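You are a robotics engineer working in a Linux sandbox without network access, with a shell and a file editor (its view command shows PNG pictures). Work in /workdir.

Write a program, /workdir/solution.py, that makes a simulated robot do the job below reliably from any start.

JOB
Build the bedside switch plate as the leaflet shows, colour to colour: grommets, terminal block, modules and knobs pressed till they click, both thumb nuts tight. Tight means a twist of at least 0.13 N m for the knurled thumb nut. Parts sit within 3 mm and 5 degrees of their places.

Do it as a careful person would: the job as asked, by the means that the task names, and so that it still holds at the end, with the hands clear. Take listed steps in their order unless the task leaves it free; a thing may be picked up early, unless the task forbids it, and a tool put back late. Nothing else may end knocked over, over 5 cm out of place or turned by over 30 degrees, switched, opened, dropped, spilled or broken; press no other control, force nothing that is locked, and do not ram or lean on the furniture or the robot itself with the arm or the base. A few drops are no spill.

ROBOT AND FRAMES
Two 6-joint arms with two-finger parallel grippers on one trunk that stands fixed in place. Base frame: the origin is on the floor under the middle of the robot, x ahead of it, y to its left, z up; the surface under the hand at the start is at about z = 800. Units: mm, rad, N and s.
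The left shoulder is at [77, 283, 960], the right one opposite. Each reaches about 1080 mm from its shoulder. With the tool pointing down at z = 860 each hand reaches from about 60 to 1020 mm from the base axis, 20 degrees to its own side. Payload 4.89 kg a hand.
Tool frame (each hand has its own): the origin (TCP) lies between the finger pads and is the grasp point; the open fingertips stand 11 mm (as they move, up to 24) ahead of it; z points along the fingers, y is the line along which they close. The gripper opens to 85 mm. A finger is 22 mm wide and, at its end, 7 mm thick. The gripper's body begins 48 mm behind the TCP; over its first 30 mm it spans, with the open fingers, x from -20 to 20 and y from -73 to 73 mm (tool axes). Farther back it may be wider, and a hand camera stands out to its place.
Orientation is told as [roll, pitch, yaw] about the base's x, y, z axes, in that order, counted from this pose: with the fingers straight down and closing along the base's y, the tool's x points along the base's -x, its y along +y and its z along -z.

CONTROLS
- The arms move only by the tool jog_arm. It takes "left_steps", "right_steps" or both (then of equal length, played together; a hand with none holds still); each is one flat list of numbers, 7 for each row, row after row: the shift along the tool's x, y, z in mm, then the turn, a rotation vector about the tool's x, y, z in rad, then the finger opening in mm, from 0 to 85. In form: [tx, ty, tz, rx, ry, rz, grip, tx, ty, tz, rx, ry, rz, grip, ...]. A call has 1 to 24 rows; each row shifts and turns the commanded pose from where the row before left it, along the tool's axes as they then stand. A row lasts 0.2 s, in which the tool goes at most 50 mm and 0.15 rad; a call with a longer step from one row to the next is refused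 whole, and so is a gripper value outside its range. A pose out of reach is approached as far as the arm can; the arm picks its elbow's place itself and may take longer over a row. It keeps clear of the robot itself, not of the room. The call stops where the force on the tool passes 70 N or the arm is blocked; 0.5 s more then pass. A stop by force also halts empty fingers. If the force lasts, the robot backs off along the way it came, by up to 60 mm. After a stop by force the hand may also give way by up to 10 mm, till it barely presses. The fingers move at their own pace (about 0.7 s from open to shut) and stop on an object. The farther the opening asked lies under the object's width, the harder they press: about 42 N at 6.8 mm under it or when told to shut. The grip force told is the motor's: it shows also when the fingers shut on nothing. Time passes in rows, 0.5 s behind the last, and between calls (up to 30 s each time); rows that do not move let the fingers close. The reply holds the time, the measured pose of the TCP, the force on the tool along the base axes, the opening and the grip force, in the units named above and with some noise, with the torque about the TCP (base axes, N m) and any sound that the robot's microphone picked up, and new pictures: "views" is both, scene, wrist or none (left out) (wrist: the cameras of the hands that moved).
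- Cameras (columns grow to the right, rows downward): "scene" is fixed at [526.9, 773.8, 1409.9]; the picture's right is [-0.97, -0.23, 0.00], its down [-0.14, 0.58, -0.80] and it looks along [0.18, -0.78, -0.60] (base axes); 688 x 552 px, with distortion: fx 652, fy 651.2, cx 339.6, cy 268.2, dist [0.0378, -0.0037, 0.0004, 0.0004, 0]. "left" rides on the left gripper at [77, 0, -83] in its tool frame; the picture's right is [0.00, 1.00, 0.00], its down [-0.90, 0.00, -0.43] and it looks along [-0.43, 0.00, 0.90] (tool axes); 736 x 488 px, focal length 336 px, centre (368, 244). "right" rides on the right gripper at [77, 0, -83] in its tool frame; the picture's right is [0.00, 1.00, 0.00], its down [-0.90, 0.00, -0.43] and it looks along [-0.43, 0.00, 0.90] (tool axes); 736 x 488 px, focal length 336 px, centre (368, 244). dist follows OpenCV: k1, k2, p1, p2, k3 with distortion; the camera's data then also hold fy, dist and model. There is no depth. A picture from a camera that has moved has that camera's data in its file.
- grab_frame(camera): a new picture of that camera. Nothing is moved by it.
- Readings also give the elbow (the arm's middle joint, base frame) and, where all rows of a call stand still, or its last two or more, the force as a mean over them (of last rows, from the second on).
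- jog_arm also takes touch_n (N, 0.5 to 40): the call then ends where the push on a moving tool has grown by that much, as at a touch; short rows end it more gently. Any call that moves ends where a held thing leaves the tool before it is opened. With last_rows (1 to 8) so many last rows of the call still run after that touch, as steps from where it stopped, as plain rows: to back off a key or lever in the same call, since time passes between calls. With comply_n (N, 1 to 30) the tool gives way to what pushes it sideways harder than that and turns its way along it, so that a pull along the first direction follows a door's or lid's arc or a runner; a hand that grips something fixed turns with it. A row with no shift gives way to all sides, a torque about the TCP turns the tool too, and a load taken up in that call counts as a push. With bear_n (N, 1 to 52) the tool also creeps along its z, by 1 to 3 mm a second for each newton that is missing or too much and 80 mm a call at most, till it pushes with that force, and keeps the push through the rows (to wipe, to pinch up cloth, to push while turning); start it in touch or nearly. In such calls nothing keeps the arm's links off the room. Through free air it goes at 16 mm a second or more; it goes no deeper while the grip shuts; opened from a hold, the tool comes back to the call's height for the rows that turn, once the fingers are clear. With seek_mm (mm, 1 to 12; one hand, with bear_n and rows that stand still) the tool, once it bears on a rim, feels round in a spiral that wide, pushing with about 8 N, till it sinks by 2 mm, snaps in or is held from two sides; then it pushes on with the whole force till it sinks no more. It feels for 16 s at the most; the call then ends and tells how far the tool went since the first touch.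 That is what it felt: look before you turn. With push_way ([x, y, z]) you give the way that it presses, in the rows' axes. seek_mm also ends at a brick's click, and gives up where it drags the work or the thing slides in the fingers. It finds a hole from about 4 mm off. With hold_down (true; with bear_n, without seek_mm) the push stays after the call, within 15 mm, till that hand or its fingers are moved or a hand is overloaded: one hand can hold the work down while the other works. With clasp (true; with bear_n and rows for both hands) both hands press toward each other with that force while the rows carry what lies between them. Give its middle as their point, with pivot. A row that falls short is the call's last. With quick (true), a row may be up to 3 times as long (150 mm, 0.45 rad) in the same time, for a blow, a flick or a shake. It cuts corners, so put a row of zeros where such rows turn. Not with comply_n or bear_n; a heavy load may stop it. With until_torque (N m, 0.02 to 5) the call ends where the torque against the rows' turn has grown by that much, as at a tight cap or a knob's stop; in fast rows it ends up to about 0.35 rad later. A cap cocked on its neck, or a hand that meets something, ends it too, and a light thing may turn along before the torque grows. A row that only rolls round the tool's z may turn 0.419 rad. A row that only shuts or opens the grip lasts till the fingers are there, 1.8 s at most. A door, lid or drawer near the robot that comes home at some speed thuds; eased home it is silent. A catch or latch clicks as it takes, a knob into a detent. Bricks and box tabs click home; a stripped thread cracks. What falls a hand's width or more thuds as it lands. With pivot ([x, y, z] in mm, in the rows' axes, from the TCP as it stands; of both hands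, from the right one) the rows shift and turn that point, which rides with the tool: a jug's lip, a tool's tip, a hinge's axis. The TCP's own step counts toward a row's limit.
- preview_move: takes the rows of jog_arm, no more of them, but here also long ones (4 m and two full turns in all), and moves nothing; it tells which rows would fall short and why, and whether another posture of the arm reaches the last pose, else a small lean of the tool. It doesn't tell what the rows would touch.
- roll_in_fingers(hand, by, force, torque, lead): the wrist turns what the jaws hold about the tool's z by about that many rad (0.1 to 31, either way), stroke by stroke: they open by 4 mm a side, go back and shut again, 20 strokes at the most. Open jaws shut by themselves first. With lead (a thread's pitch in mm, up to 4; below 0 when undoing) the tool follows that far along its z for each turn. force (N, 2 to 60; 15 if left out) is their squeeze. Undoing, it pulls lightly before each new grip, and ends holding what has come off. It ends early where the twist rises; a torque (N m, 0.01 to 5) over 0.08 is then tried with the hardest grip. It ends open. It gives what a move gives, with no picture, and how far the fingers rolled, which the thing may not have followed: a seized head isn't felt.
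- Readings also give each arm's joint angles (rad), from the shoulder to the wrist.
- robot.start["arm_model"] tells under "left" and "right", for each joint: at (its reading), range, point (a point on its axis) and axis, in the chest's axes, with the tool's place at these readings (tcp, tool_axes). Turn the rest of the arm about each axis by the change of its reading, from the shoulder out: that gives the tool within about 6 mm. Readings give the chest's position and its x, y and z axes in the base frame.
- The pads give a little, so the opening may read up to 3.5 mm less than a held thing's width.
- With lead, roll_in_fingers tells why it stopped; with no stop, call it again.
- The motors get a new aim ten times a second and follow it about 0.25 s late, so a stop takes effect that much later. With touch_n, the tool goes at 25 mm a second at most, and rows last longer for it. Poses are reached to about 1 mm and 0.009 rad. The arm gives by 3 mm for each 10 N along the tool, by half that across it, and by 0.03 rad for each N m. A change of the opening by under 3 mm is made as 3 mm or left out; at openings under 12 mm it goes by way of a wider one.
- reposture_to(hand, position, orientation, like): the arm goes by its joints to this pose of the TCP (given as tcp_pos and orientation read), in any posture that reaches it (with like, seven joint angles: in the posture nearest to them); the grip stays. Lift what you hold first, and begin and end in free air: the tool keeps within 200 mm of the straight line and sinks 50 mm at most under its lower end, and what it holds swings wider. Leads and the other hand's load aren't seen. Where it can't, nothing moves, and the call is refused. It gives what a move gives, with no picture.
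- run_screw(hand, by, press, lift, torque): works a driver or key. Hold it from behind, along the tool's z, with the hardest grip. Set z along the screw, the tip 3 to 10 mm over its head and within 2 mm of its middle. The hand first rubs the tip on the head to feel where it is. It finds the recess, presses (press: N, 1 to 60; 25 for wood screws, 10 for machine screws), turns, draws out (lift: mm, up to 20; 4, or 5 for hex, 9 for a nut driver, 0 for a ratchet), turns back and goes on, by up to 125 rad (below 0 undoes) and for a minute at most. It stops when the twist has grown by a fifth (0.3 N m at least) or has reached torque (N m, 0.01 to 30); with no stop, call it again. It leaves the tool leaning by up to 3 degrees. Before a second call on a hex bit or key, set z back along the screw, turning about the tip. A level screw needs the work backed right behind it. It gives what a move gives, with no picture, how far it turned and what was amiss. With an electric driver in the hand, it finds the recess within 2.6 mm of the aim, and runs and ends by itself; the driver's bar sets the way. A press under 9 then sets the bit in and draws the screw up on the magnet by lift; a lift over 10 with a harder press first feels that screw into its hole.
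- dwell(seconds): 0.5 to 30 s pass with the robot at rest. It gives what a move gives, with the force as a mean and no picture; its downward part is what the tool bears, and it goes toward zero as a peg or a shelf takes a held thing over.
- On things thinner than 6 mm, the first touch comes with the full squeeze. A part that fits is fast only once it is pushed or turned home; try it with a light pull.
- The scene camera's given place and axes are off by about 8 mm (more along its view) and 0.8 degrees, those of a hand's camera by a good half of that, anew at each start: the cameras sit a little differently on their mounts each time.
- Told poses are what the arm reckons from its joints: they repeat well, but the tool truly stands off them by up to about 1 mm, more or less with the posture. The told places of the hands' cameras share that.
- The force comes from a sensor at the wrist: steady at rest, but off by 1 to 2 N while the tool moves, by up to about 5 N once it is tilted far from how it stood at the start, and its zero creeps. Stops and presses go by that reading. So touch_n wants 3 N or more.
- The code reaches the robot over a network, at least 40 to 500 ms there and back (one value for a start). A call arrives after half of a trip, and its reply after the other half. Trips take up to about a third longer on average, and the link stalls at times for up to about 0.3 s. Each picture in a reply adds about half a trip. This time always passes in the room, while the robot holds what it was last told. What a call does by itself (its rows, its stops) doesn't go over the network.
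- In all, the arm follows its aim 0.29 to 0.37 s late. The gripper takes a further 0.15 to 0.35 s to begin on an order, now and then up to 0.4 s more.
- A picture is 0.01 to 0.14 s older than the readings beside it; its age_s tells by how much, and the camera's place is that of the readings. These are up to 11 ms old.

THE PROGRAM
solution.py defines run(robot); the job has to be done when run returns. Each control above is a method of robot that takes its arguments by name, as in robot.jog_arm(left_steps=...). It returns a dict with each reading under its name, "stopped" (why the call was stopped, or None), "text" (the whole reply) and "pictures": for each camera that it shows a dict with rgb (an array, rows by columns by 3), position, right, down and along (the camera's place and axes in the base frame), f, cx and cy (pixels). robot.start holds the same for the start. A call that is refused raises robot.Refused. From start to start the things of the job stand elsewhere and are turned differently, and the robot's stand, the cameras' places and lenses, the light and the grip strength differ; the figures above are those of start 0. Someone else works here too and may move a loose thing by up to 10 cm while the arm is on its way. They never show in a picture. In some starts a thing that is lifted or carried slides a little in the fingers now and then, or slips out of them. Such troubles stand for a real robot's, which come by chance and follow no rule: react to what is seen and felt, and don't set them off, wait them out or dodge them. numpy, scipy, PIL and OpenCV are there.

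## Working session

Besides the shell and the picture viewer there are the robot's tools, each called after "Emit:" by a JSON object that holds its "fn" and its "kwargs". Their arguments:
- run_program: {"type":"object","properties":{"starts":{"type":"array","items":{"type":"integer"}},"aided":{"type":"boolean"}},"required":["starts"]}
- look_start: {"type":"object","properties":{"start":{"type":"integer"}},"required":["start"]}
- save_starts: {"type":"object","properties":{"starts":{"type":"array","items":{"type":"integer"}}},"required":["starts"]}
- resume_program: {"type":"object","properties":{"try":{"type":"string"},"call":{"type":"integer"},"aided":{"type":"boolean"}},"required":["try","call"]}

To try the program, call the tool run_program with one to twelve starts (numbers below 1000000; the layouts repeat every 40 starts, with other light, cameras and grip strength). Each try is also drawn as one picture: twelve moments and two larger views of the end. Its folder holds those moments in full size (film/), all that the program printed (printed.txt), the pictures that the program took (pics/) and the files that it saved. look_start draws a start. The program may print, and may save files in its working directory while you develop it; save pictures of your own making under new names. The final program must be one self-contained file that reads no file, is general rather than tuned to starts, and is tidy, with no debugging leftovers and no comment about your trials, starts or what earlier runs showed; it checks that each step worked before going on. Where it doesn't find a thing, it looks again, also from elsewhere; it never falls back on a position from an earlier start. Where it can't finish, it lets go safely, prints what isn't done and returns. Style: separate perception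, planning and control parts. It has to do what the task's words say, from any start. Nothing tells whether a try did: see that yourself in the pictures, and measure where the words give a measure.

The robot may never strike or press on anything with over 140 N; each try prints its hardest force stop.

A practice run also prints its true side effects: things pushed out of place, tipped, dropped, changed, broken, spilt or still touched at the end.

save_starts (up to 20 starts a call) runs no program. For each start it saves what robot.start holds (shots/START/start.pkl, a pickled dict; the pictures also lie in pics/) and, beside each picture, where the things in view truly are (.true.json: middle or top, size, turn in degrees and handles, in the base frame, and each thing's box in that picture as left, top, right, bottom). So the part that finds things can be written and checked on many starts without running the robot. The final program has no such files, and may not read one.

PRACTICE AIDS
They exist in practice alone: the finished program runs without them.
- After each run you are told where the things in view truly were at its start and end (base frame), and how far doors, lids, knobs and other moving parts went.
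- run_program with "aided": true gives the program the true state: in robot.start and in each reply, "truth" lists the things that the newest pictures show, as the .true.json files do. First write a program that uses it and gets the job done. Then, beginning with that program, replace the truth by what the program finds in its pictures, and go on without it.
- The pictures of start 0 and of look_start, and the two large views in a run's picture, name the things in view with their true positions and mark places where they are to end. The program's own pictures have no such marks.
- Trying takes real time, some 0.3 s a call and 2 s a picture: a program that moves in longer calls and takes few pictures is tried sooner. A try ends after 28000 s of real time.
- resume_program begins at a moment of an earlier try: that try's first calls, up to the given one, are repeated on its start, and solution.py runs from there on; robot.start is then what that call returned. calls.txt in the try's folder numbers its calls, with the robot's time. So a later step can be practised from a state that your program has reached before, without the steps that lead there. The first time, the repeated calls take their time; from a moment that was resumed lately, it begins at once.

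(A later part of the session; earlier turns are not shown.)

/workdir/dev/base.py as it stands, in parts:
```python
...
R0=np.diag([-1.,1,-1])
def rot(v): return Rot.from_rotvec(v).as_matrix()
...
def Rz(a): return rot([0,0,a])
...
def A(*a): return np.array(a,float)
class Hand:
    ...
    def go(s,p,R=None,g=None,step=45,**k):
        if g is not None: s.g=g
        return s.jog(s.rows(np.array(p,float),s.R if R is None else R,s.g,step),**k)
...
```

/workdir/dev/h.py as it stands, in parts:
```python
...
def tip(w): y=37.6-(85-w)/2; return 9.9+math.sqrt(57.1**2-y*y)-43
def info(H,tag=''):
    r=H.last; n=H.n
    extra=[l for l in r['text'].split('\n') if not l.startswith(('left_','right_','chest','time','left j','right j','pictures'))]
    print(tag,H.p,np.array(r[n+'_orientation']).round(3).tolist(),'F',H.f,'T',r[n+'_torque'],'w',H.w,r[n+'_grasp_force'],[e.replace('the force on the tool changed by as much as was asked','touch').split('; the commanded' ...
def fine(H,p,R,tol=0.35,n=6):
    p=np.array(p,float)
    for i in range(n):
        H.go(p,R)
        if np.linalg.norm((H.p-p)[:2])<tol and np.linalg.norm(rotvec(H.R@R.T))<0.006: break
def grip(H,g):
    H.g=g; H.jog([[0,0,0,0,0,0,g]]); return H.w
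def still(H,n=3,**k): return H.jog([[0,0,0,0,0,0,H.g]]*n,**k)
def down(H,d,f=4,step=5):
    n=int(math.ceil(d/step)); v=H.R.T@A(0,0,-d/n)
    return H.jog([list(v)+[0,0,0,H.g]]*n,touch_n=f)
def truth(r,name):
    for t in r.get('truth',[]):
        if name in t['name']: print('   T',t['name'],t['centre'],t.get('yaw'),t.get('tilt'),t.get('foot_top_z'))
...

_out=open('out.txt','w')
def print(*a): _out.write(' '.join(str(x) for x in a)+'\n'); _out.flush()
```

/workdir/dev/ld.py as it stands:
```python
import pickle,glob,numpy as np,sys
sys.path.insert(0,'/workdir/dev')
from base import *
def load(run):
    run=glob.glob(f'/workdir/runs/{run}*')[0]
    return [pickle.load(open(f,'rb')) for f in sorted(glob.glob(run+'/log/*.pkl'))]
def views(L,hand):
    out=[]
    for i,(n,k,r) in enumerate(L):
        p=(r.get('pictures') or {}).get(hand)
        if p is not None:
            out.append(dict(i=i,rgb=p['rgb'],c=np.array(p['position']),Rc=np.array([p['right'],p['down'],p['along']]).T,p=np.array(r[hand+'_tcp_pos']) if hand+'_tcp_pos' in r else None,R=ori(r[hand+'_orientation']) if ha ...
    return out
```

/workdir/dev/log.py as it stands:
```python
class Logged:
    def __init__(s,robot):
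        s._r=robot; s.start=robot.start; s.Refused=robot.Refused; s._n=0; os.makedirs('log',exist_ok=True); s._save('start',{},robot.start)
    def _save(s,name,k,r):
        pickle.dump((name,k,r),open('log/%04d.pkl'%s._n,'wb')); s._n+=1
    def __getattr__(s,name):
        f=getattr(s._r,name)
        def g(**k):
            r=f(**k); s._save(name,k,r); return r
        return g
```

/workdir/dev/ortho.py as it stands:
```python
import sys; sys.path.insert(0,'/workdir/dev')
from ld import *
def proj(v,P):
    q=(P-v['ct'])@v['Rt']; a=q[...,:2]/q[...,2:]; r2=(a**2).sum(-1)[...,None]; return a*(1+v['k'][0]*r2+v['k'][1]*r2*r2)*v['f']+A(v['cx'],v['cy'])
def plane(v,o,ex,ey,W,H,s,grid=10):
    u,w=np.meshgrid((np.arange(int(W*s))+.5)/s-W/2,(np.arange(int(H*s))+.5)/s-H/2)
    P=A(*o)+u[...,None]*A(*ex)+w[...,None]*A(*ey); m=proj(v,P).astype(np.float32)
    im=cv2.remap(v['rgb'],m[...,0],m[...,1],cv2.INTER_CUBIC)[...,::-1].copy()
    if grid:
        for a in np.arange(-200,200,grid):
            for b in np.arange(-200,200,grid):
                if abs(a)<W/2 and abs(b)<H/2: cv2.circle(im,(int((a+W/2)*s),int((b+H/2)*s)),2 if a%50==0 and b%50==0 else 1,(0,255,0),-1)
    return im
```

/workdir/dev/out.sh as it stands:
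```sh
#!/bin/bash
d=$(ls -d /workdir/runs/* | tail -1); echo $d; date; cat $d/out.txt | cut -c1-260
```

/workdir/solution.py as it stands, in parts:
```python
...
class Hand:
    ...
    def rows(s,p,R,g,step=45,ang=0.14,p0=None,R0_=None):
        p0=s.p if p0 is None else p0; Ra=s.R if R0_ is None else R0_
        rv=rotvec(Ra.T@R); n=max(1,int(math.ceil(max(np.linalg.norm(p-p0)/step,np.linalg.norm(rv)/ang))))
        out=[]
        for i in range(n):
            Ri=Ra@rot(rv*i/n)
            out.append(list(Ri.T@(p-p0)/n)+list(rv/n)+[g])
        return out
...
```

Emit:
{"fn": "resume_program", "kwargs": {"try": "006_start0", "call": 107, "aided": true}}

```text
start 0: the program ran to its end; ended at 242 s after 36 calls; force stops 0; side effects: none; picture: runs/008_start0/film.png
truly, at the start (base frame, mm): grey grid frame middle [730.0, 315.0, 816.0], turned -90.0 degrees; brass faceplate middle [825.0, 315.0, 824.0], turned -90.0 degrees; rubber cable grommet middle [660.0, 245.0, 820.0], turned -90.0 degrees; rubber cable grommet middle [670.0, 329.0, 820.0], turned -89.0 degrees; earth terminal block middle [659.0, 377.0, 819.0], turned -91.0 degrees; rocker switch module middle [774.0, -259.0, 824.0], turned 103.0 degrees; red dimmer module middle [856.0, 21.0, 824.0], turned 155.0 degrees; blue dimmer module middle [656.0, 4.0, 824.0], turned -54.0 degrees; charger module middle [759.0, -91.0, 824.0], turned -164.0 degrees; knurled thumb nut middle [604.0, -63.0, 809.0], turned 90.0 degrees; red dimmer knob middle [657.0, -113.0, 820.0], turned 7.0 degrees; knurled thumb nut middle [645.0, -213.0, 819.0], turned -135.0 degrees; blue dimmer knob middle [673.0, -255.0, 820.0], turned -131.0 degrees; glue gun switch middle [750.0, -520.0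, 949.0], turned to -8.0 degrees (shut -8.0, open 8.0); glue gun trigger middle [741.0, -505.0, 885.0], slid to -0.0 (shut 0.0, open 12.0); arbor press ram middle [975.0, -230.0, 990.0], slid to -0.0 (shut 0.0, open 40.0)
truly, at the end (base frame, mm): grey grid frame middle [751.0, 89.0, 862.0], turned -90.0 degrees; brass faceplate middle [825.0, 315.0, 824.0], turned -90.0 degrees; rubber cable grommet middle [751.0, 129.0, 841.0], turned -90.0 degrees; rubber cable grommet middle [751.0, 49.0, 841.0], turned -62.0 degrees; earth terminal block middle [751.0, 89.0, 841.0], turned -90.0 degrees; rocker switch module middle [774.0, -259.0, 824.0], turned 102.0 degrees; red dimmer module middle [856.0, 21.0, 824.0], turned 155.0 degrees; blue dimmer module middle [656.0, 4.0, 824.0], turned -54.0 degrees; charger module middle [759.0, -91.0, 824.0], turned -164.0 degrees; knurled thumb nut middle [604.0, -63.0, 809.0], turned 90.0 degrees; red dimmer knob middle [657.0, -113.0, 820.0], turned 7.0 degrees; knurled thumb nut middle [645.0, -213.0, 819.0], turned -135.0 degrees; blue dimmer knob middle [673.0, -255.0, 820.0], turned -131.0 degrees; drill driver chuck middle [837.0, 510.0, 1007.0], turned to -0.0 degrees (shut 0.0, open 360.0); glue gun switch middle [750.0, -520.0, 949.0], turned to -8.0 degrees (shut -8.0, open 8.0); arbor press ram middle [975.0, -230.0, 990.0], slid to -0.0 (shut 0.0, open 40.0)
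truly, parts that move: glue gun switch turns from -8 (shut) to 8 (open) degrees: -8 at the start, -8 to -8 on the way, -8 at the end; glue gun trigger slides from 0 (shut) to 12 (open) mm: -0 at the start, -0 to -0 on the way, -0 at the end; arbor press ram slides from 0 (shut) to 40 (open) mm: -0 at the start, -0 to -0 on the way, -0 at the end; drill driver chuck turns from 0 (shut) to 360 (open) degrees: -0 at the start, -0 to -0 on the way, -0 at the end; drill driver battery release button slides from 0 (shut) to 4 (open) mm: -0 at the start, -0 to -0 on the way, -0 at the end
```

```bash
/workdir/dev/out.sh; ls $(ls -d /workdir/runs/* | tail -1)/pics/*.png
```

```text
/workdir/runs/008_start0
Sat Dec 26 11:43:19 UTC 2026
grip [729.1 315.5 834.1] [-0.005, 0.002, -1.576] F [-0.3  0.   0.4] T [0.09, -0.04, -0.02] w 46.0 40.7 []
   T grey grid frame [730.0, 315.0, 816.0] -90.0 0 [812.0, 820.0]
 [729.4 314.7 840. ] [0.003, 0.003, -1.567] F [-0.7 -0.2 -1.1] T [0.03, -0.12, -0.03] w 46.0 40.9 []
   T grey grid frame [730.0, 314.0, 822.0] -90.0 1 [818.0, 826.0]
 [728.9 315.3 860.3] [-0.002, -0.007, -1.567] F [-0.3 -0.1 -0.3] T [0.03, -0.04, -0.03] w 46.0 40.8 []
   T grey grid frame [730.0, 315.0, 842.0] -90.0 1 [838.0, 847.0]
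 [729.4 314.4 899.2] [0.003, 0.004, -1.576] F [-0.1 -0.2  0.1] T [0.06, -0.04, -0.01] w 46.0 40.9 []
   T grey grid frame [730.0, 314.0, 881.0] -90.0 0 [877.0, 886.0]
 [729.2 315.5 930.3] [-0.003, 0.002, -1.567] F [-0.2  0.2 -0.6] T [-0.01, -0.03, -0.01] w 46.0 41.4 []
   T grey grid frame [730.0, 315.0, 912.0] -90.0 0 [908.0, 916.0]
 [729.6 315.1 959.8] [0.0, -0.007, -1.576] F [-0.2  0.5 -0.4] T [-0.05, -0.04, -0.02] w 46.0 41.1 []
   T grey grid frame [730.0, 315.0, 942.0] -90.0 1 [937.0, 947.0]
 [751.1  89.  959.7] [0.007, 0.0, -1.565] F [-0.1  0.5 -0.6] T [-0.05, -0.01, -0.03] w 46.0 41.2 []
above [751.   89.9 920.4] [-0.002, -0.002, -1.574] F [ 0.1 -0.4 -0.7] T [0.07, 0.0, -0.02] w 46.0 40.8 []
STOP left stopped in row 16 (left hand): the force on the tool changed by as muc
touch [751.2  89.9 880.1] [-0.003, 0.0, -1.574] F [-0.3 -0.7  1.1] T [0.16, -0.09, -0.01] w 46.0 41.1 ['stopped in row 16 (left hand): touch']
 [751.1  89.9 880.2] [-0.002, 0.0, -1.574] F [-0.4 -0.4  1. ] T [0.14, -0.07, -0.01] w 46.0 40.4 []
   T grey grid frame [751.0, 89.0, 862.0] -90.0 0 [858.0, 866.0]
   T mounted steel back box [751.0, 89.0, 851.0] -90.0 0 [812.0, 891.0]
bear [751.2  89.9 880.1] [0.0, 0.0, -1.574] F [0.4 0.2 9.5] T [-0.02, 0.0, 0.02] w 46.0 41.0 []
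   T grey grid frame [751.0, 89.0, 862.0] -90.0 0 [858.0, 866.0]
   T mounted steel back box [751.0, 89.0, 851.0] -90.0 0 [812.0, 891.0]
/workdir/runs/008_start0/pics/134_left.png
/workdir/runs/008_start0/pics/145_left.png
/workdir/runs/008_start0/pics/147_left.png
/workdir/runs/008_start0/pics/150_left.png
/workdir/runs/008_start0/pics/152_left.png
/workdir/runs/008_start0/pics/154_left.png
/workdir/runs/008_start0/pics/156_left.png
/workdir/runs/008_start0/pics/159_left.png
/workdir/runs/008_start0/pics/167_left.png
/workdir/runs/008_start0/pics/169_left.png
/workdir/runs/008_start0/pics/174_left.png
```

```bash
cd /workdir
python3 - <<'E'
import sys; sys.path.insert(0,'dev')
from ortho import *
C=pickle.load(open('dev/cal005.pkl','rb'))
V={v['i']:v for v in C['left']}
W={v['i']:v for v in C['right']}
for v in W.values(): v['ct']=v['c']+v['Rc']@A(.3,.6,0); v['Rt']=v['Rc']; v['f']=336; v['cx']=367.5; v['cy']=243.5; v['k']=[0,0]
def m(v,c,az,z=836):
    a=math.radians(az); return plane(v,(*c,z),(math.cos(a),math.sin(a),0),(math.sin(a),-math.cos(a),0),60,50,9,5)
r1=np.hstack([m(W[66],(774,-259),-77),m(W[71],(656,4),126),m(W[69],(774,-259),-77)])
r2=np.hstack([m(W[68],(774,-259),-77),m(W[73],(656,4),126),m(W[74],(656,4),126)])
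r3=plane(V[42],(730,315,820),(0,-1,0),(-1,0,0),180,56,9,5)
r4=plane(V[45],(825,315,836),(0,-1,0),(-1,0,0),180,66,9,5)
cv2.imwrite('pics/a.png',np.vstack([r1,r2,r3,r4]))
E
```

```text
(no output)
```

View /workdir/pics/a.png

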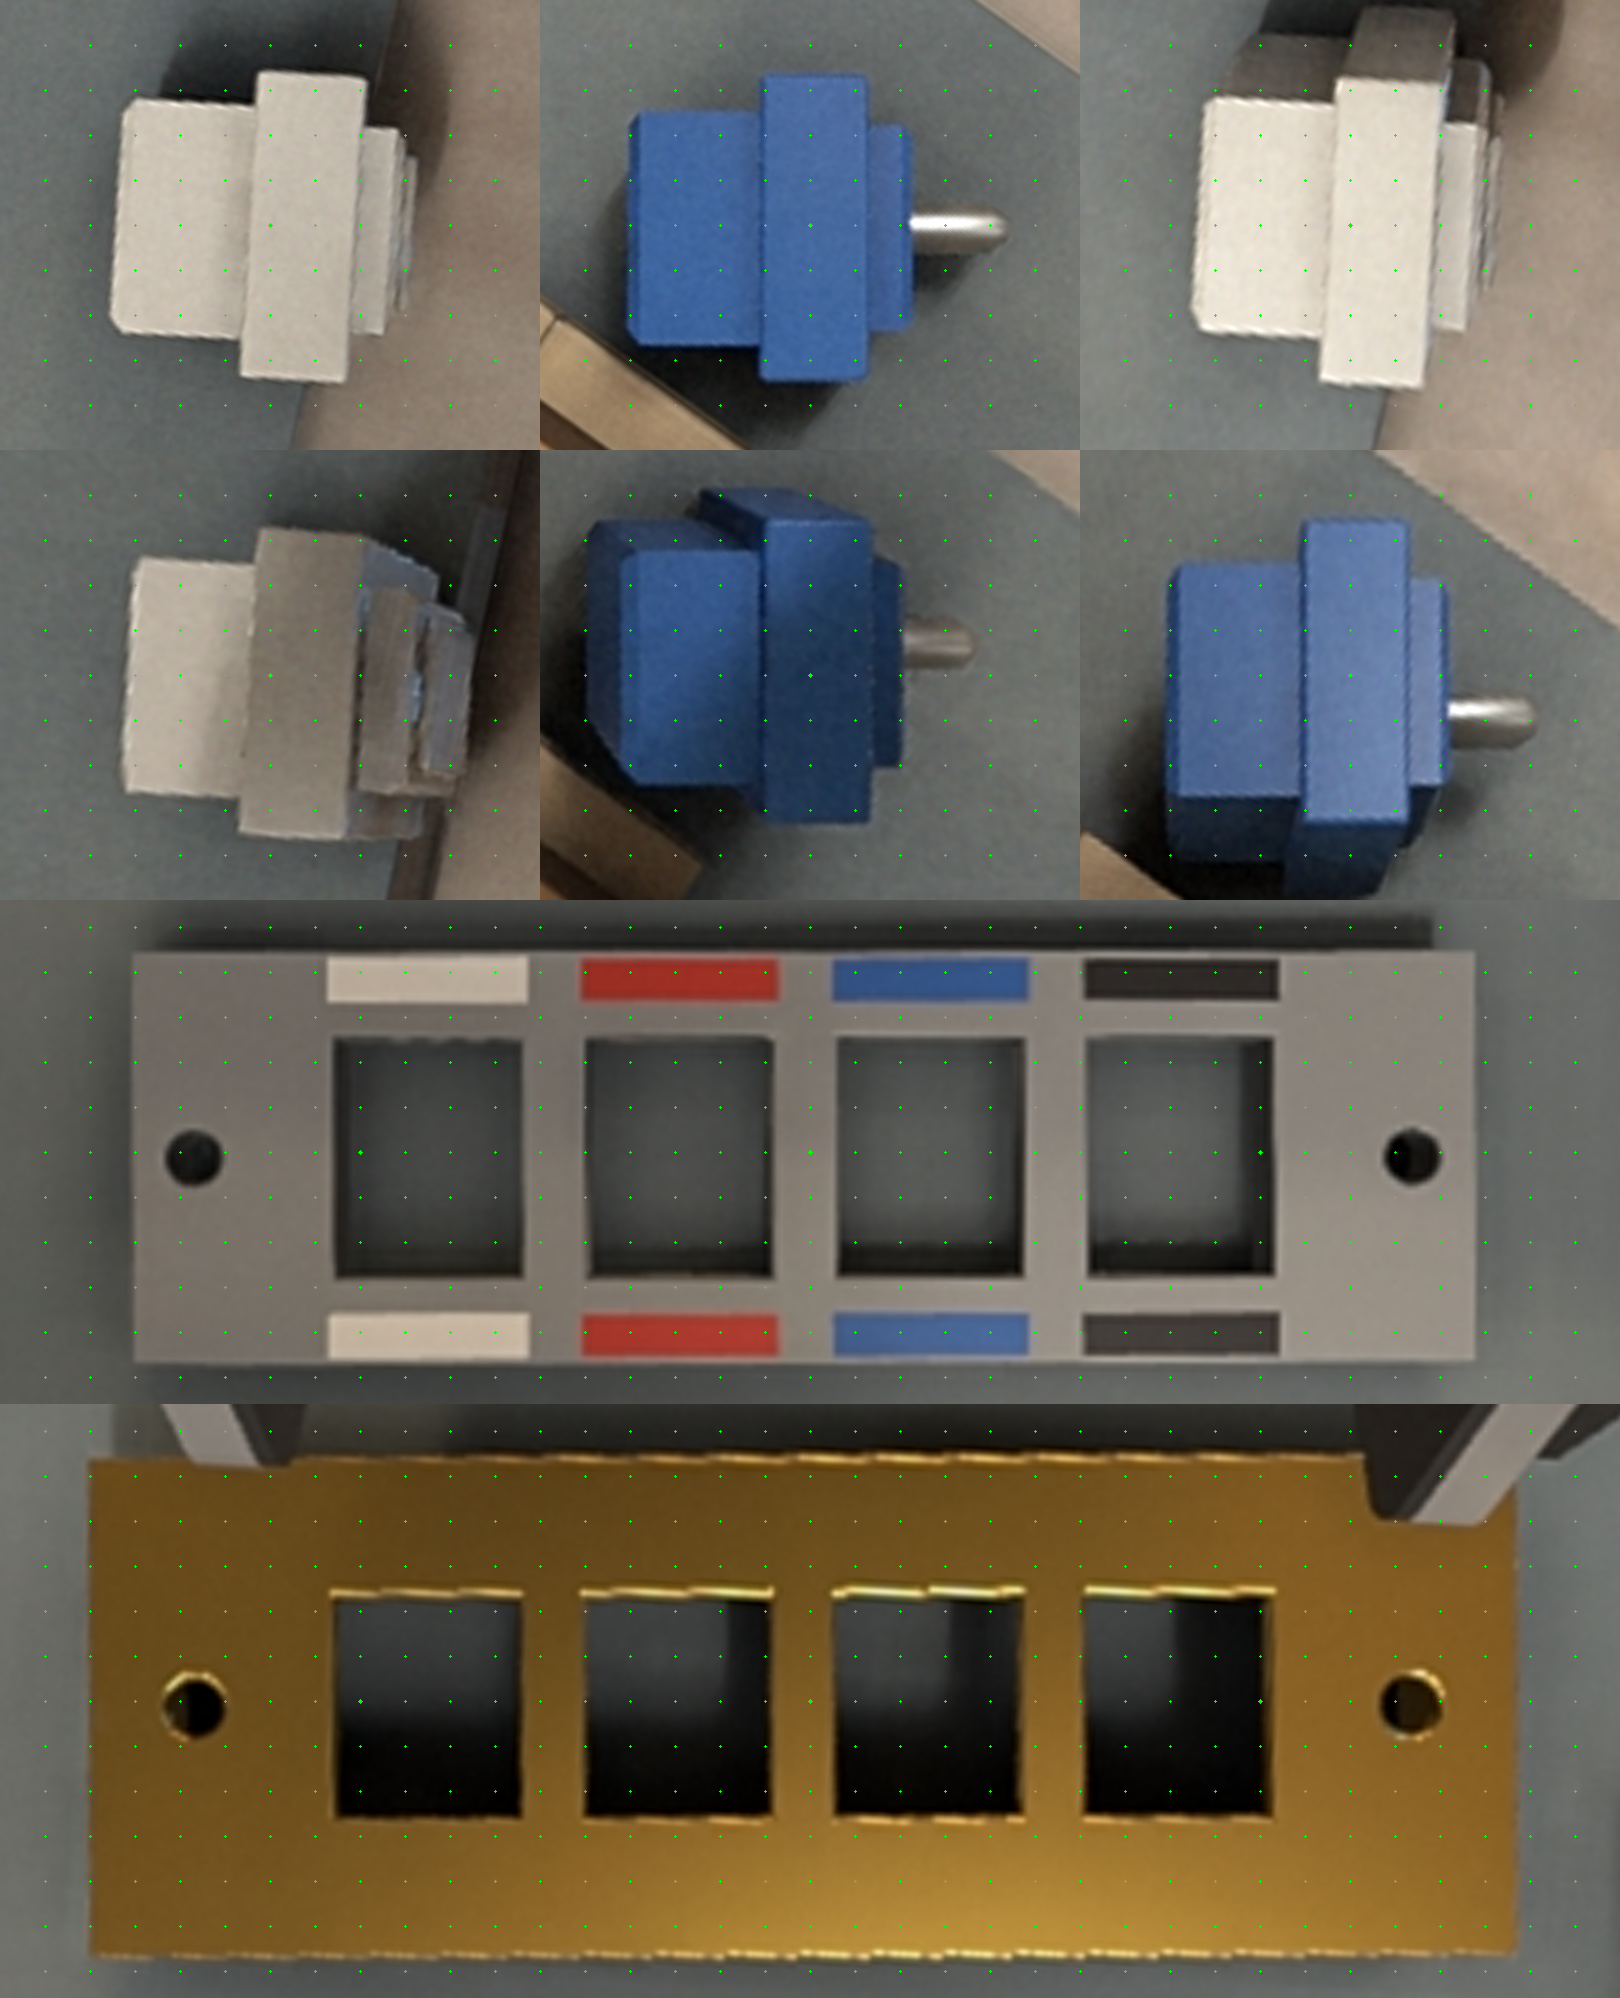

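```bash
cd /workdir; tail -1 runs/008_start0/calls.txt; cat >> dev/h.py <<'E'
UP=A(0,0,1)
def get(r,name,near=None):
    l=[t for t in r['truth'] if name in t['name']]
    if near is not None: l.sort(key=lambda t:np.linalg.norm(np.array(t['centre'][:2])-near[:2]))
    return l[0]
def tool(d,x): d=d/np.linalg.norm(d); x=x-d*(x@d); x/=np.linalg.norm(x); return np.array([x,np.cross(d,x),d]).T
def take(H,F,R,w,lift=60):
    p=F-R[:,2]*tip(w)
    H.go([H.p[0],H.p[1],max(H.p[2],940)],H.R)
    H.go([p[0],p[1],940],R,g=w+14)
    H.go(p+25*UP,R); fine(H,p,R,0.5,3)
    grip(H,w-8); info(H,'grip')
    H.go(p+lift*UP,R,step=15)
    if H.w<w-4: raise Exception('lost')
def put(H,F,R,w):
    p=F-R[:,2]*tip(w)
    H.go([H.p[0],H.p[1],max(H.p[2],930)],H.R,step=20)
    H.go([p[0],p[1],930],R,step=25); H.go(p+6*UP,R,step=20)
    if H.w<w-4: raise Exception('lost')
    down(H,10,4,2); info(H,'put %s'%p)
    grip(H,w+14); H.go(H.p+60*UP,R)
def seat(H,F,R,w,depth,forces=(10,30),off=(0,0)):
    p=F-R[:,2]*tip(w)+A(*off,0)
    H.go([H.p[0],H.p[1],max(H.p[2],955)],H.R,step=20)
    H.go([p[0],p[1],955],R,step=25); H.go(p+(depth+5)*UP,R,step=20); fine(H,p+(depth+5)*UP,R,0.35,5); still(H,2,views='wrist'); info(H,'above %s'%p)
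    if H.w<w-4: raise Exception('lost')
    down(H,depth+8,4,2); info(H,'touch')
    for f in forces: still(H,6,bear_n=f); info(H,'bear')
E
cat > dev/e5.py <<'E'
def run(robot):
    robot=Logged(robot)
    L=Hand(robot,'left'); H=Hand(robot,'right')
    S=A(540,-150,800); B=A(750.8,89.3,0)
    for name,y,ln,off in (('rocker',42,32,(0,0)),('red dimmer module',14,44,(0,1)),('blue dimmer module',-14,44,(1.5,0)),('charger',-42,32,(0,-2))):
        H.go([600,-150,1100],R0); r=H.take(still(H,2,views='wrist')); t=get(r,name); print(t)
        az=math.radians(t['yaw']+180); a=A(math.cos(az),math.sin(az),0); o=A(*t['centre'])-a*ln/2
        sg=1 if a[0]>0 else -1
        take(H,o+21*a-6*UP,tool(-UP,-sg*a),34)
        a=A(-.2,-1,0); a/=np.linalg.norm(a); o=S+12*UP
        put(H,o+21*a-6*UP,tool(-UP,-sg*a),34)
        ph=math.radians(60); d=-(math.sin(ph)*a+math.cos(ph)*UP)
        Rp=tool(d,UP)
        take(H,o+17*a+1*UP,Rp,34)
        T=rot(np.cross(a,UP)*math.pi/2)
        put(H,S+T@(17*a+1*UP),T@Rp,34)
        Rg=tool(-UP,a); H.go(S+A(0,0,90),Rg); r=still(H,2,views='both'); truth(r,name)
        take(H,S+17*UP,Rg,34)
        Ri=Rz(math.pi/2)@R0
        seat(H,B+A(0,y,851+17),Ri,34,15,off=off)
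        if H.p[2]>868+tip(34)+5: still(H,6,bear_n=30,seek_mm=4); info(H,'seek')
        grip(H,44); H.go(H.p+60*UP,Ri); r=still(H,2,views='wrist'); truth(r,name); truth(r,'box')
E
cat dev/base.py dev/log.py dev/h.py dev/e5.py > solution.py
```

```text
143 241.3 s jog_arm
```

Emit:
{"fn": "resume_program", "kwargs": {"try": "008_start0", "call": 143, "aided": true}}

```text
start 0: the program crashed; ended at 307 s after 37 calls; force stops 0; side effects: none; picture: runs/009_start0/film.png
truly, at the start (base frame, mm): grey grid frame middle [730.0, 315.0, 816.0], turned -90.0 degrees; brass faceplate middle [825.0, 315.0, 824.0], turned -90.0 degrees; rubber cable grommet middle [660.0, 245.0, 820.0], turned -90.0 degrees; rubber cable grommet middle [670.0, 329.0, 820.0], turned -89.0 degrees; earth terminal block middle [659.0, 377.0, 819.0], turned -91.0 degrees; rocker switch module middle [774.0, -259.0, 824.0], turned 103.0 degrees; red dimmer module middle [856.0, 21.0, 824.0], turned 155.0 degrees; blue dimmer module middle [656.0, 4.0, 824.0], turned -54.0 degrees; charger module middle [759.0, -91.0, 824.0], turned -164.0 degrees; knurled thumb nut middle [604.0, -63.0, 809.0], turned 90.0 degrees; red dimmer knob middle [657.0, -113.0, 820.0], turned 7.0 degrees; knurled thumb nut middle [645.0, -213.0, 819.0], turned -135.0 degrees; blue dimmer knob middle [673.0, -255.0, 820.0], turned -131.0 degrees; glue gun switch middle [750.0, -520.0, 949.0], turned to -8.0 degrees (shut -8.0, open 8.0); glue gun trigger middle [741.0, -505.0, 885.0], slid to -0.0 (shut 0.0, open 12.0); arbor press ram middle [975.0, -230.0, 990.0], slid to -0.0 (shut 0.0, open 40.0)
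truly, at the end (base frame, mm): grey grid frame middle [751.0, 89.0, 862.0], turned -90.0 degrees; brass faceplate middle [825.0, 315.0, 824.0], turned -90.0 degrees; earth terminal block middle [751.0, 89.0, 841.0], turned -90.0 degrees; rocker switch module middle [541.0, -151.0, 816.0], turned 79.0 degrees; red dimmer module middle [856.0, 21.0, 824.0], turned 155.0 degrees; knurled thumb nut middle [604.0, -63.0, 809.0], turned 90.0 degrees; knurled thumb nut middle [645.0, -213.0, 819.0], turned -135.0 degrees; blue dimmer knob middle [673.0, -255.0, 820.0], turned -131.0 degrees; drill driver chuck middle [837.0, 510.0, 1007.0], turned to -0.0 degrees (shut 0.0, open 360.0); mounted steel back box middle [751.0, 89.0, 851.0], turned -90.0 degrees; switch kit board middle [760.0, 90.0, 810.0], turned -90.0 degrees; drill driver middle [945.0, 510.0, 944.0], turned 90.0 degrees; drill driver battery release button middle [906.0, 510.0, 838.0], slid to -0.0 (shut 0.0, open 4.0); arbor press ram middle [975.0, -230.0, 990.0], slid to -0.0 (shut 0.0, open 40.0); fluted dowel middle [975.0, -230.0, 882.0], slid to 0.0 (shut 0.0, open 25.0); drill driver battery middle [965.0, 510.0, 826.0], turned 90.0 degrees
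truly, parts that move: glue gun switch turns from -8 (shut) to 8 (open) degrees: -8 at the start, -8 to -8 on the way, -8 at the end; glue gun trigger slides from 0 (shut) to 12 (open) mm: -0 at the start, -0 to -0 on the way, -0 at the end; arbor press ram slides from 0 (shut) to 40 (open) mm: -0 at the start, -0 to -0 on the way, -0 at the end; drill driver chuck turns from 0 (shut) to 360 (open) degrees: -0 at the start, -0 to -0 on the way, -0 at the end; drill driver battery release button slides from 0 (shut) to 4 (open) mm: -0 at the start, -0 to -0 on the way, -0 at the end; fluted dowel slides from 0 (shut) to 25 (open) mm: 0 at the start, 0 to 0 on the way, 0 at the end
Traceback (most recent call last):
  File "solution.py", line 122, in run
    take(H,S+17*UP,Rg,34)
    ~~~~^^^^^^^^^^^^^^^^^
  File "solution.py", line 90, in take
    if H.w<w-4: raise Exception('lost')
                ^^^^^^^^^^^^^^^^^^^^^^^
Exception: lost
```

```bash
/workdir/dev/out.sh
```

```text
/workdir/runs/009_start0
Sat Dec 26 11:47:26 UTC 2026
{'name': 'rocker switch module', 'centre': [774.0, -259.0, 824.0], 'size': [24.0, 34.0, 32.0], 'yaw': 102.0, 'tilt': 90, 'foot_top_z': [812.0, 836.0]}
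grip [ 775.  -263.9  840. ] [0.002, 0.003, -1.362] F [0.3 1.1 1.2] T [-0.16, 0.06, 0.0] w 34.3 41.2 []
STOP right stopped in row 5 (right hand): the force on the tool changed by as muc
put [ 535.88 -170.59  828.7 ] [ 536.8 -170.7  828.2] [0.003, 0.005, -1.771] F [ 1.  -0.1  2. ] T [0.02, 0.12, 0.0] w 34.3 41.0 ['stopped in row 5 (right hand): touch']
grip [ 533.1 -186.2  825.1] [0.0, 1.045, -1.768] F [-0.6  1.4  1.2] T [-0.24, -0.06, -0.09] w 34.3 41.0 []
STOP right stopped in row 5 (right hand): the force on the tool changed by as muc
put [ 542.42 -137.89  836.66] [ 542.5 -137.   837.9] [-0.002, -0.523, -1.763] F [0.5 0.6 1.4] T [0.0, 0.07, -0.03] w 34.1 41.4 ['stopped in row 5 (right hand): touch']
   T rocker switch module [541.0, -151.0, 816.0] 79.0 0 [800.0, 832.0]
grip [ 544.5 -148.4  936.9] [0.18, -0.41, -2.691] F [ 0.9 -0.6  0. ] T [0.05, 0.13, -0.07] w 26.0 0.0 []
```

```bash
cd /workdir; mkdir -p src; cat > src/10_geom.py <<'E'
"""Builds the bedside switch plate with a two-armed robot.

Parts of this file: geometry, the kit, perception, planning, control and the job.
Units are mm, rad and N; poses are in the robot's base frame unless said otherwise.
"""
import itertools
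import math

import cv2
import numpy as np
from scipy import ndimage
from scipy.spatial.transform import Rotation


# ======================================================================================
# Geometry
# ======================================================================================

def vec(*values):
    return np.array(values, float)


EX, EY, UP = np.eye(3)
TOOL_DOWN = np.diag([-1.0, 1.0, -1.0])


def norm(v):
    return float(np.linalg.norm(v))


def unit(v):
    return v / (np.linalg.norm(v, axis=-1, keepdims=True) + 1e-12)


def turn(rotation_vector):
    return Rotation.from_rotvec(rotation_vector).as_matrix()


def turn_vector(matrix):
    return Rotation.from_matrix(matrix).as_rotvec()


def angle_between(a, b):
    return math.acos(min(1.0, max(-1.0, float(a @ b))))


def turn_onto(a, b):
    """The least turn that takes the unit vector a to b."""
    return turn(unit(np.cross(a, b)) * angle_between(a, b))


def axes_from(z, x):
    """Right-handed axes with the given z and with x as near as can be to the given x."""
    z = unit(z)
    x = unit(x - z * (x @ z))
    return np.column_stack([x, np.cross(z, x), z])


class Pose:
    """A rigid placement: R holds the axes as columns, p is the origin."""

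    def __init__(self, R=None, p=(0, 0, 0)):
        self.R = np.eye(3) if R is None else R
        self.p = np.array(p, float)

    def __matmul__(self, other):
        return Pose(self.R @ other.R, self.R @ other.p + self.p)

    def inverse(self):
        return Pose(self.R.T, -self.R.T @ self.p)

    def place(self, points):
        return np.asarray(points, float) @ self.R.T + self.p

    def local(self, points):
        return (np.asarray(points, float) - self.p) @ self.R

    def shifted(self, shift):
        return Pose(self.R, self.p + shift)

    def turned(self, rotation_vector, about):
        R = turn(rotation_vector)
        return Pose(R @ self.R, R @ (self.p - about) + about)

    @property
    def z(self):
        return self.R[:, 2]


E
cat > dev/kin.py <<'E'
def tip_length(opening):
    """How far the fingertips stand ahead of the TCP; the fingers swing on links."""
    return math.sqrt(57.1 ** 2 - (opening / 2 - 4.9) ** 2) - 33.0


class Kinematics:
    def __init__(self, model, chest):
        points = np.array(model["point"]) + chest
        across, along = vec(*model["axis"][1]), vec(*model["tool_axes"][2])
        self.hub = points[0]
        self.upper = norm(np.cross(points[3] - points[1], across))
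        self.fore = norm(np.cross(points[4] - points[3], across))
        self.offset = (points[5] - self.hub) @ across
        self.link = abs((points[6] - points[5]) @ vec(*model["axis"][5]))
        self.hand = (model["tcp"] + chest - points[5]) @ along
        self.roll_limit = model["range"][6][1]

    def wrist(self, p, z):
        centre = p - self.hand * z
        x, y = (centre - self.hub)[:2]
        pan = math.atan2(y, x) - math.asin(np.clip(self.offset / math.hypot(x, y), -1, 1))
        across = vec(-math.sin(pan), math.cos(pan), 0)
        return centre, across, unit(np.cross(z, across))

    def roll(self, tool):
        axis = self.wrist(tool.p, tool.z)[2]
        return math.atan2(-np.cross(axis, tool.R[:, 0]) @ tool.z, -axis @ tool.R[:, 0])

    def tool(self, p, z, roll):
        return Pose(turn(z * roll) @ axes_from(z, -self.wrist(p, z)[2]), p)

    def slack(self, p, z):
        centre, across, axis = self.wrist(p, z)
        return self.upper + self.fore - norm(centre - self.link * axis - self.offset * across - self.hub)

    def path(self, a, b, step, swing):
        ra, rb = self.roll(a), self.roll(b)
        lean = unit(np.cross(a.z, b.z)) * angle_between(a.z, b.z)
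        n = max(1, math.ceil(max(norm(b.p - a.p) / step, (norm(lean) + abs(rb - ra)) / swing)))
        return [self.tool(a.p + (b.p - a.p) * t, turn(lean * t) @ a.z, ra + (rb - ra) * t) for t in np.arange(1, n + 1) / n]
E
cat > dev/h2.py <<'E'
import pickle,os
A=vec; R0=TOOL_DOWN; rot=turn; tip=tip_length
def Rz(a): return turn(UP*a)
np.set_printoptions(suppress=True,linewidth=200,precision=2)
_out=open('out.txt','w')
def print(*a): _out.write(' '.join(str(x) for x in a)+'\n'); _out.flush()
MODEL=pickle.load(open('/workdir/shots/0/start.pkl','rb'))['arm_model']
class Hand:
    def __init__(s,robot,name):
        s.r=robot; s.n=name; s.take(robot.start); s.g=min(85,s.w)-(8 if robot.start[name+'_grasp_force']>10 else 0); s.cmd=s.pose; s.k=Kinematics(MODEL[name],vec(0,0,960))
    def take(s,r):
        n=s.n; s.last=r
        s.p=np.array(r[n+'_tcp_pos'],float); s.R=Rotation.from_euler('xyz',r[n+'_orientation']).as_matrix()@R0; s.w=r[n+'_gripper_width']; s.f=np.array(r[n+'_wrist_force']); s.pose=Pose(s.R,s.p)
        return r
    def jog(s,rows,**k):
        for i in range(0,len(rows),24):
            r=s.take(s.r.jog_arm(**{s.n+'_steps':[float(x) for row in rows[i:i+24] for x in row]},**k))
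            for row in rows[i:i+24]: s.cmd=s.cmd@Pose(turn(row[3:6]),row[:3])
            if r['stopped'] or 'bear_n' in k: s.cmd=s.pose
            if r['stopped']:
                if 'touch_n' not in k: print('STOP',s.n,r['stopped'][:100])
                break
        return r
    def go(s,p,R=None,g=None,step=45,frm=None,**k):
        if g is not None: s.g=g
        a=s.cmd if frm is None else frm; rows=[]
        for b in s.k.path(a,Pose(s.cmd.R if R is None else R,p),step,0.11):
            d=a.inverse()@b; rows.append([*d.p,*turn_vector(d.R),s.g]); a=b
        return s.jog(rows,**k)
def info(H,tag=''):
    r=H.last; n=H.n
    extra=[l for l in r['text'].split('\n') if not l.startswith(('left_','right_','chest','time','left j','right j','pictures'))]
    print(tag,H.p,np.array(r[n+'_orientation']).round(3).tolist(),'F',H.f,'T',r[n+'_torque'],'w',H.w,r[n+'_grasp_force'],[e.replace('the force on the tool changed by as much as was asked','touch').split('; the commanded')[0][:400] for e in extra if not e.startswith('truth')])
def fine(H,p,R,tol=0.35,n=6):
    p=np.array(p,float); H.go(p,R)
    for i in range(n):
        if np.linalg.norm((H.p-p)[:2])<tol and np.linalg.norm(turn_vector(H.R@R.T))<0.008: break
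        H.go(p,R,frm=H.pose)
    H.cmd=Pose(R,p)
E
python3 - <<'E'
s=open('/workdir/dev/h.py').read()
a=s.index('def grip(H'); b=s.index('_out=open'); c=s.index('UP=A(0,0,1)')
open('/workdir/dev/h2.py','a').write(s[a:b]+s[c:].replace('UP=A(0,0,1)\n',''))
s=open('/workdir/dev/e5.py').read()
s=s.replace("Rg=tool(-UP,a)","Rg=tool(-UP,-a)")
s=s.replace("        H.go([600,-150,1100],R0); r=H.take","""        if name=='rocker':
            a=A(-.2,-1,0); a/=np.linalg.norm(a)
        else:
          H.go([600,-150,1100],R0); r=H.take""")
L=s.split('\n'); i=[k for k,l in enumerate(L) if 'az=math' in l][0]; j=[k for k,l in enumerate(L) if 'Rg=tool' in l][0]
for k in range(i,j): L[k]='  '+L[k]
open('/workdir/dev/e5.py','w').write('\n'.join(L))
E
cat > dev/mk.sh <<'E'
#!/bin/bash
cd /workdir; cat src/10_geom.py dev/kin.py dev/h2.py dev/log.py dev/$1.py > solution.py; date
E
chmod +x dev/mk.sh; dev/mk.sh e5; python3 - <<'E'
import sys; sys.path.insert(0,'/workdir/dev')
from ld import *
L=load('009')
for i in range(24,len(L)):
    n,k,r=L[i]; print(i+143,n,r['right_tcp_pos'],r['right_orientation'],r['right_gripper_width'])
E
```

```text
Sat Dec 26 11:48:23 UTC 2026
167 jog_arm [542.2, -137.5, 843.3] [-0.002, -0.523, -1.763] 34.1
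168 jog_arm [542.5, -137.0, 837.9] [-0.002, -0.523, -1.763] 34.1
169 jog_arm [542.4, -137.1, 838.0] [-0.002, -0.523, -1.763] 48.0
170 jog_arm [542.3, -137.0, 898.7] [0.002, -0.52, -1.772] 48.0
171 jog_arm [542.2, -141.2, 896.0] [0.215, -0.426, -2.664] 48.0
172 jog_arm [542.2, -141.3, 896.1] [0.215, -0.428, -2.663] 48.0
173 jog_arm [542.0, -141.3, 939.7] [0.215, -0.426, -2.662] 48.0
174 jog_arm [542.3, -142.3, 940.0] [0.206, -0.424, -2.666] 48.0
175 jog_arm [542.7, -144.4, 938.8] [0.197, -0.422, -2.672] 48.0
176 jog_arm [544.2, -145.4, 938.1] [0.196, -0.422, -2.681] 48.0
177 jog_arm [544.3, -146.3, 938.1] [0.188, -0.412, -2.688] 48.0
178 jog_arm [544.5, -148.3, 936.8] [0.18, -0.41, -2.691] 48.0
179 jog_arm [544.5, -148.4, 936.9] [0.18, -0.41, -2.691] 26.0
180 jog_arm [545.0, -149.4, 936.9] [0.18, -0.41, -2.693] 26.0
```

Emit:
{"fn": "resume_program", "kwargs": {"try": "009_start0", "call": 170, "aided": true}}

```text
start 0: the program crashed; ended at 360 s after 36 calls; force stops 0; side effects: none; picture: runs/010_start0/film.png
truly, at the start (base frame, mm): grey grid frame middle [730.0, 315.0, 816.0], turned -90.0 degrees; brass faceplate middle [825.0, 315.0, 824.0], turned -90.0 degrees; rubber cable grommet middle [660.0, 245.0, 820.0], turned -90.0 degrees; rubber cable grommet middle [670.0, 329.0, 820.0], turned -89.0 degrees; earth terminal block middle [659.0, 377.0, 819.0], turned -91.0 degrees; rocker switch module middle [774.0, -259.0, 824.0], turned 103.0 degrees; red dimmer module middle [856.0, 21.0, 824.0], turned 155.0 degrees; blue dimmer module middle [656.0, 4.0, 824.0], turned -54.0 degrees; charger module middle [759.0, -91.0, 824.0], turned -164.0 degrees; knurled thumb nut middle [604.0, -63.0, 809.0], turned 90.0 degrees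; red dimmer knob middle [657.0, -113.0, 820.0], turned 7.0 degrees; knurled thumb nut middle [645.0, -213.0, 819.0], turned -135.0 degrees; blue dimmer knob middle [673.0, -255.0, 820.0], turned -131.0 degrees; glue gun switch middle [750.0, -520.0, 949.0], turned to -8.0 degrees (shut -8.0, open 8.0); glue gun trigger middle [741.0, -505.0, 885.0], slid to -0.0 (shut 0.0, open 12.0); arbor press ram middle [975.0, -230.0, 990.0], slid to -0.0 (shut 0.0, open 40.0)
truly, at the end (base frame, mm): grey grid frame middle [752.0, 90.0, 862.0], turned -90.0 degrees; brass faceplate middle [825.0, 315.0, 824.0], turned -90.0 degrees; rubber cable grommet middle [751.0, 129.0, 841.0], turned -90.0 degrees; rubber cable grommet middle [751.0, 49.0, 841.0], turned -62.0 degrees; earth terminal block middle [751.0, 89.0, 841.0], turned -90.0 degrees; rocker switch module middle [752.0, 132.0, 867.0], turned -90.0 degrees; red dimmer module middle [865.0, 26.0, 824.0], turned 155.0 degrees; blue dimmer module middle [656.0, 4.0, 824.0], turned -54.0 degrees; charger module middle [759.0, -91.0, 824.0], turned -164.0 degrees; knurled thumb nut middle [604.0, -63.0, 809.0], turned 90.0 degrees; red dimmer knob middle [657.0, -113.0, 820.0], turned 7.0 degrees; knurled thumb nut middle [645.0, -213.0, 819.0], turned -135.0 degrees; blue dimmer knob middle [673.0, -255.0, 820.0], turned -131.0 degrees; mounted steel back box middle [751.0, 89.0, 851.0], turned -90.0 degrees; switch kit board middle [760.0, 90.0, 810.0], turned -90.0 degrees; bedside switch plate leaflet middle [1031.0, 118.0, 933.0], turned -93.0 degrees
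truly, parts that move: glue gun switch turns from -8 (shut) to 8 (open) degrees: -8 at the start, -8 to -8 on the way, -8 at the end; glue gun trigger slides from 0 (shut) to 12 (open) mm: -0 at the start, -0 to -0 on the way, -0 at the end; arbor press ram slides from 0 (shut) to 40 (open) mm: -0 at the start, -0 to -0 on the way, -0 at the end; drill driver chuck turns from 0 (shut) to 360 (open) degrees: -0 at the start, -0 to -0 on the way, -0 at the end; drill driver battery release button slides from 0 (shut) to 4 (open) mm: -0 at the start, -0 to -0 on the way, -0 at the end; fluted dowel slides from 0 (shut) to 25 (open) mm: 0 at the start, 0 to 0 on the way, 0 at the end
Traceback (most recent call last):
  File "solution.py", line 234, in run
    take(H,o+21*a-6*UP,tool(-UP,-sg*a),34)
    ~~~~^^^^^^^^^^^^^^^^^^^^^^^^^^^^^^^^^^
  File "solution.py", line 198, in take
    if H.w<w-4: raise Exception('lost')
                ^^^^^^^^^^^^^^^^^^^^^^^
Exception: lost
```

```bash
/workdir/dev/out.sh
```

```text
/workdir/runs/010_start0
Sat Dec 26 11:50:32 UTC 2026
   T rocker switch module [540.0, -155.0, 816.0] 79.0 0 [800.0, 832.0]
grip [ 540.4 -150.4  839.9] [0.002, -0.004, -1.766] F [0.  0.6 1. ] T [-0.08, -0.01, 0.0] w 34.1 41.0 []
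above [750.8 131.3 890.8] [750.7 131.2 911. ] [0.002, 0.005, 1.572] F [0.6 0.9 0.8] T [-0.14, 0.09, -0.01] w 34.1 41.6 []
touch [751.3 131.1 905.8] [0.002, 0.005, 1.572] F [0.5 0.7 2.1] T [-0.14, 0.06, 0.0] w 34.1 41.2 ['stopped in row 6 (right hand): touch']
bear [751.2 131.1 905.7] [0.0, 0.002, 1.572] F [-0.3 -0.2  9.4] T [-0.09, 0.09, 0.02] w 34.1 40.9 []
bear [751.3 130.9 905.4] [-0.002, -0.007, 1.573] F [-2.9 -2.9 30. ] T [0.05, 0.29, 0.03] w 34.1 41.3 []
STOP right stopped in row 6 (right hand): it sank and bears again, or is held from two sides; the commanded pos
seek [750.2 129.3 890.9] [-0.035, 0.023, 1.573] F [-1.4 -1.2  1.8] T [-0.02, 0.1, -0.01] w 34.1 41.3 ['the right tool went since the first touch: [-1.0, -1.4, -14.5]', 'heard: snap', 'stopped in row 6 (right hand): it sank and bears again, or is held from two 
   T rocker switch module [752.0, 132.0, 867.0] -90.0 0 [851.0, 883.0]
   T mounted steel back box [751.0, 89.0, 851.0] -90.0 0 [812.0, 891.0]
{'name': 'red dimmer module', 'centre': [856.0, 21.0, 824.0], 'size': [24.0, 34.0, 44.0], 'yaw': 155.0, 'tilt': 90, 'foot_top_z': [812.0, 836.0]}
STOP right stopped in row 1 (right hand): the held thing left the tool; the commanded pose is now the measured 
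grip [854.3  22.4 843.3] [0.007, -0.002, -0.436] F [ 0.1 -0.1  6.4] T [-0.14, 0.06, -0.01] w 28.8 4.8 []
STOP right stopped in row 3 (right hand): the held thing left the tool; the commanded pose is now the measured 
```

```bash
cd /workdir; python3 - <<'E'
import sys; sys.path.insert(0,'/workdir/dev')
from ld import *
L=load('010')
for i in list(range(0,6))+list(range(25,len(L))):
    n,k,r=L[i]; print(i+170,r['right_tcp_pos'],r['right_orientation'],r['right_gripper_width'],r['right_wrist_force'],(r['stopped'] or '')[:60],[t['centre'] for t in r['truth'] if 'red dimmer module' in t['name'] or 'rocker' in t['name']])
E
```

```text
170 [541.8, -136.7, 900.1] [0.0, -0.522, -1.772] 47.5 [0.5, -0.8, -0.8]  [[540.0, -155.0, 816.0], [856.0, 21.0, 824.0]]
171 [540.3, -150.5, 889.9] [0.002, -0.002, -1.765] 47.5 [0.0, 0.6, 0.8]  [[540.0, -155.0, 816.0], [856.0, 21.0, 824.0]]
172 [540.2, -150.4, 889.9] [0.002, -0.004, -1.766] 47.5 [0.4, 0.3, 0.8]  [[540.0, -155.0, 816.0], [856.0, 21.0, 824.0]]
173 [540.5, -150.2, 940.1] [0.003, -0.002, -1.766] 47.5 [0.8, 0.8, 0.5]  [[540.0, -155.0, 816.0], [856.0, 21.0, 824.0]]
174 [540.4, -150.2, 939.9] [0.002, -0.004, -1.766] 47.5 [0.6, 0.6, 0.5]  [[540.0, -155.0, 816.0], [856.0, 21.0, 824.0]]
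175 [540.4, -150.2, 865.0] [0.002, -0.004, -1.766] 47.5 [0.2, 0.0, 1.1]  [[540.0, -155.0, 816.0], [856.0, 21.0, 824.0]]
195 [750.0, 129.5, 949.1] [0.0, 0.004, 1.573] 43.6 [0.6, 0.8, 0.7]  [[752.0, 132.0, 867.0], [856.0, 21.0, 824.0]]
196 [600.4, -149.5, 1099.8] [0.0, 0.0, -0.002] 43.6 [0.3, 0.4, 1.1]  [[752.0, 132.0, 867.0], [856.0, 21.0, 824.0]]
197 [600.3, -149.0, 1099.7] [-0.002, 0.002, 0.0] 43.6 [0.9, 0.6, 1.5]  [[752.0, 132.0, 867.0], [856.0, 21.0, 824.0]]
198 [600.2, -148.1, 1099.9] [-0.002, 0.002, 0.0] 43.6 [0.4, 0.2, 1.1]  [[752.0, 132.0, 867.0], [856.0, 21.0, 824.0]]
199 [843.4, 14.1, 944.9] [-0.002, -0.007, -0.419] 47.5 [0.6, 0.3, 0.9]  [[752.0, 132.0, 867.0], [856.0, 21.0, 824.0]]
200 [843.1, 13.0, 871.6] [-0.002, -0.007, -0.419] 47.5 [0.6, 1.3, 0.9]  [[752.0, 132.0, 867.0], [856.0, 21.0, 824.0]]
201 [844.3, 15.9, 854.9] [0.016, -0.011, -0.417] 49.3 [0.6, 2.5, 15.8]  [[752.0, 132.0, 867.0], [856.0, 21.0, 824.0]]
202 [854.8, 19.6, 837.2] [-0.009, 0.003, -0.435] 52.8 [0.1, 1.3, 11.2]  [[752.0, 132.0, 867.0], [860.0, 12.0, 824.0]]
203 [854.9, 20.3, 837.4] [-0.007, 0.003, -0.436] 52.8 [0.4, -0.1, 4.1]  [[752.0, 132.0, 867.0], [860.0, 12.0, 824.0]]
204 [854.4, 22.3, 842.0] [0.007, 0.002, -0.436] 49.3 [0.4, -0.6, 2.4] stopped in row 1 (right hand): the held thing left the tool; [[752.0, 132.0, 867.0], [861.0, 17.0, 824.0]]
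205 [854.3, 22.4, 843.3] [0.007, -0.002, -0.436] 28.8 [0.1, -0.1, 6.4]  [[752.0, 132.0, 867.0], [865.0, 25.0, 824.0]]
206 [854.5, 22.7, 878.8] [0.008, -0.002, -0.436] 25.3 [0.2, 1.5, 1.3] stopped in row 3 (right hand): the held thing left the tool; [[752.0, 132.0, 867.0], [865.0, 26.0, 824.0]]
```

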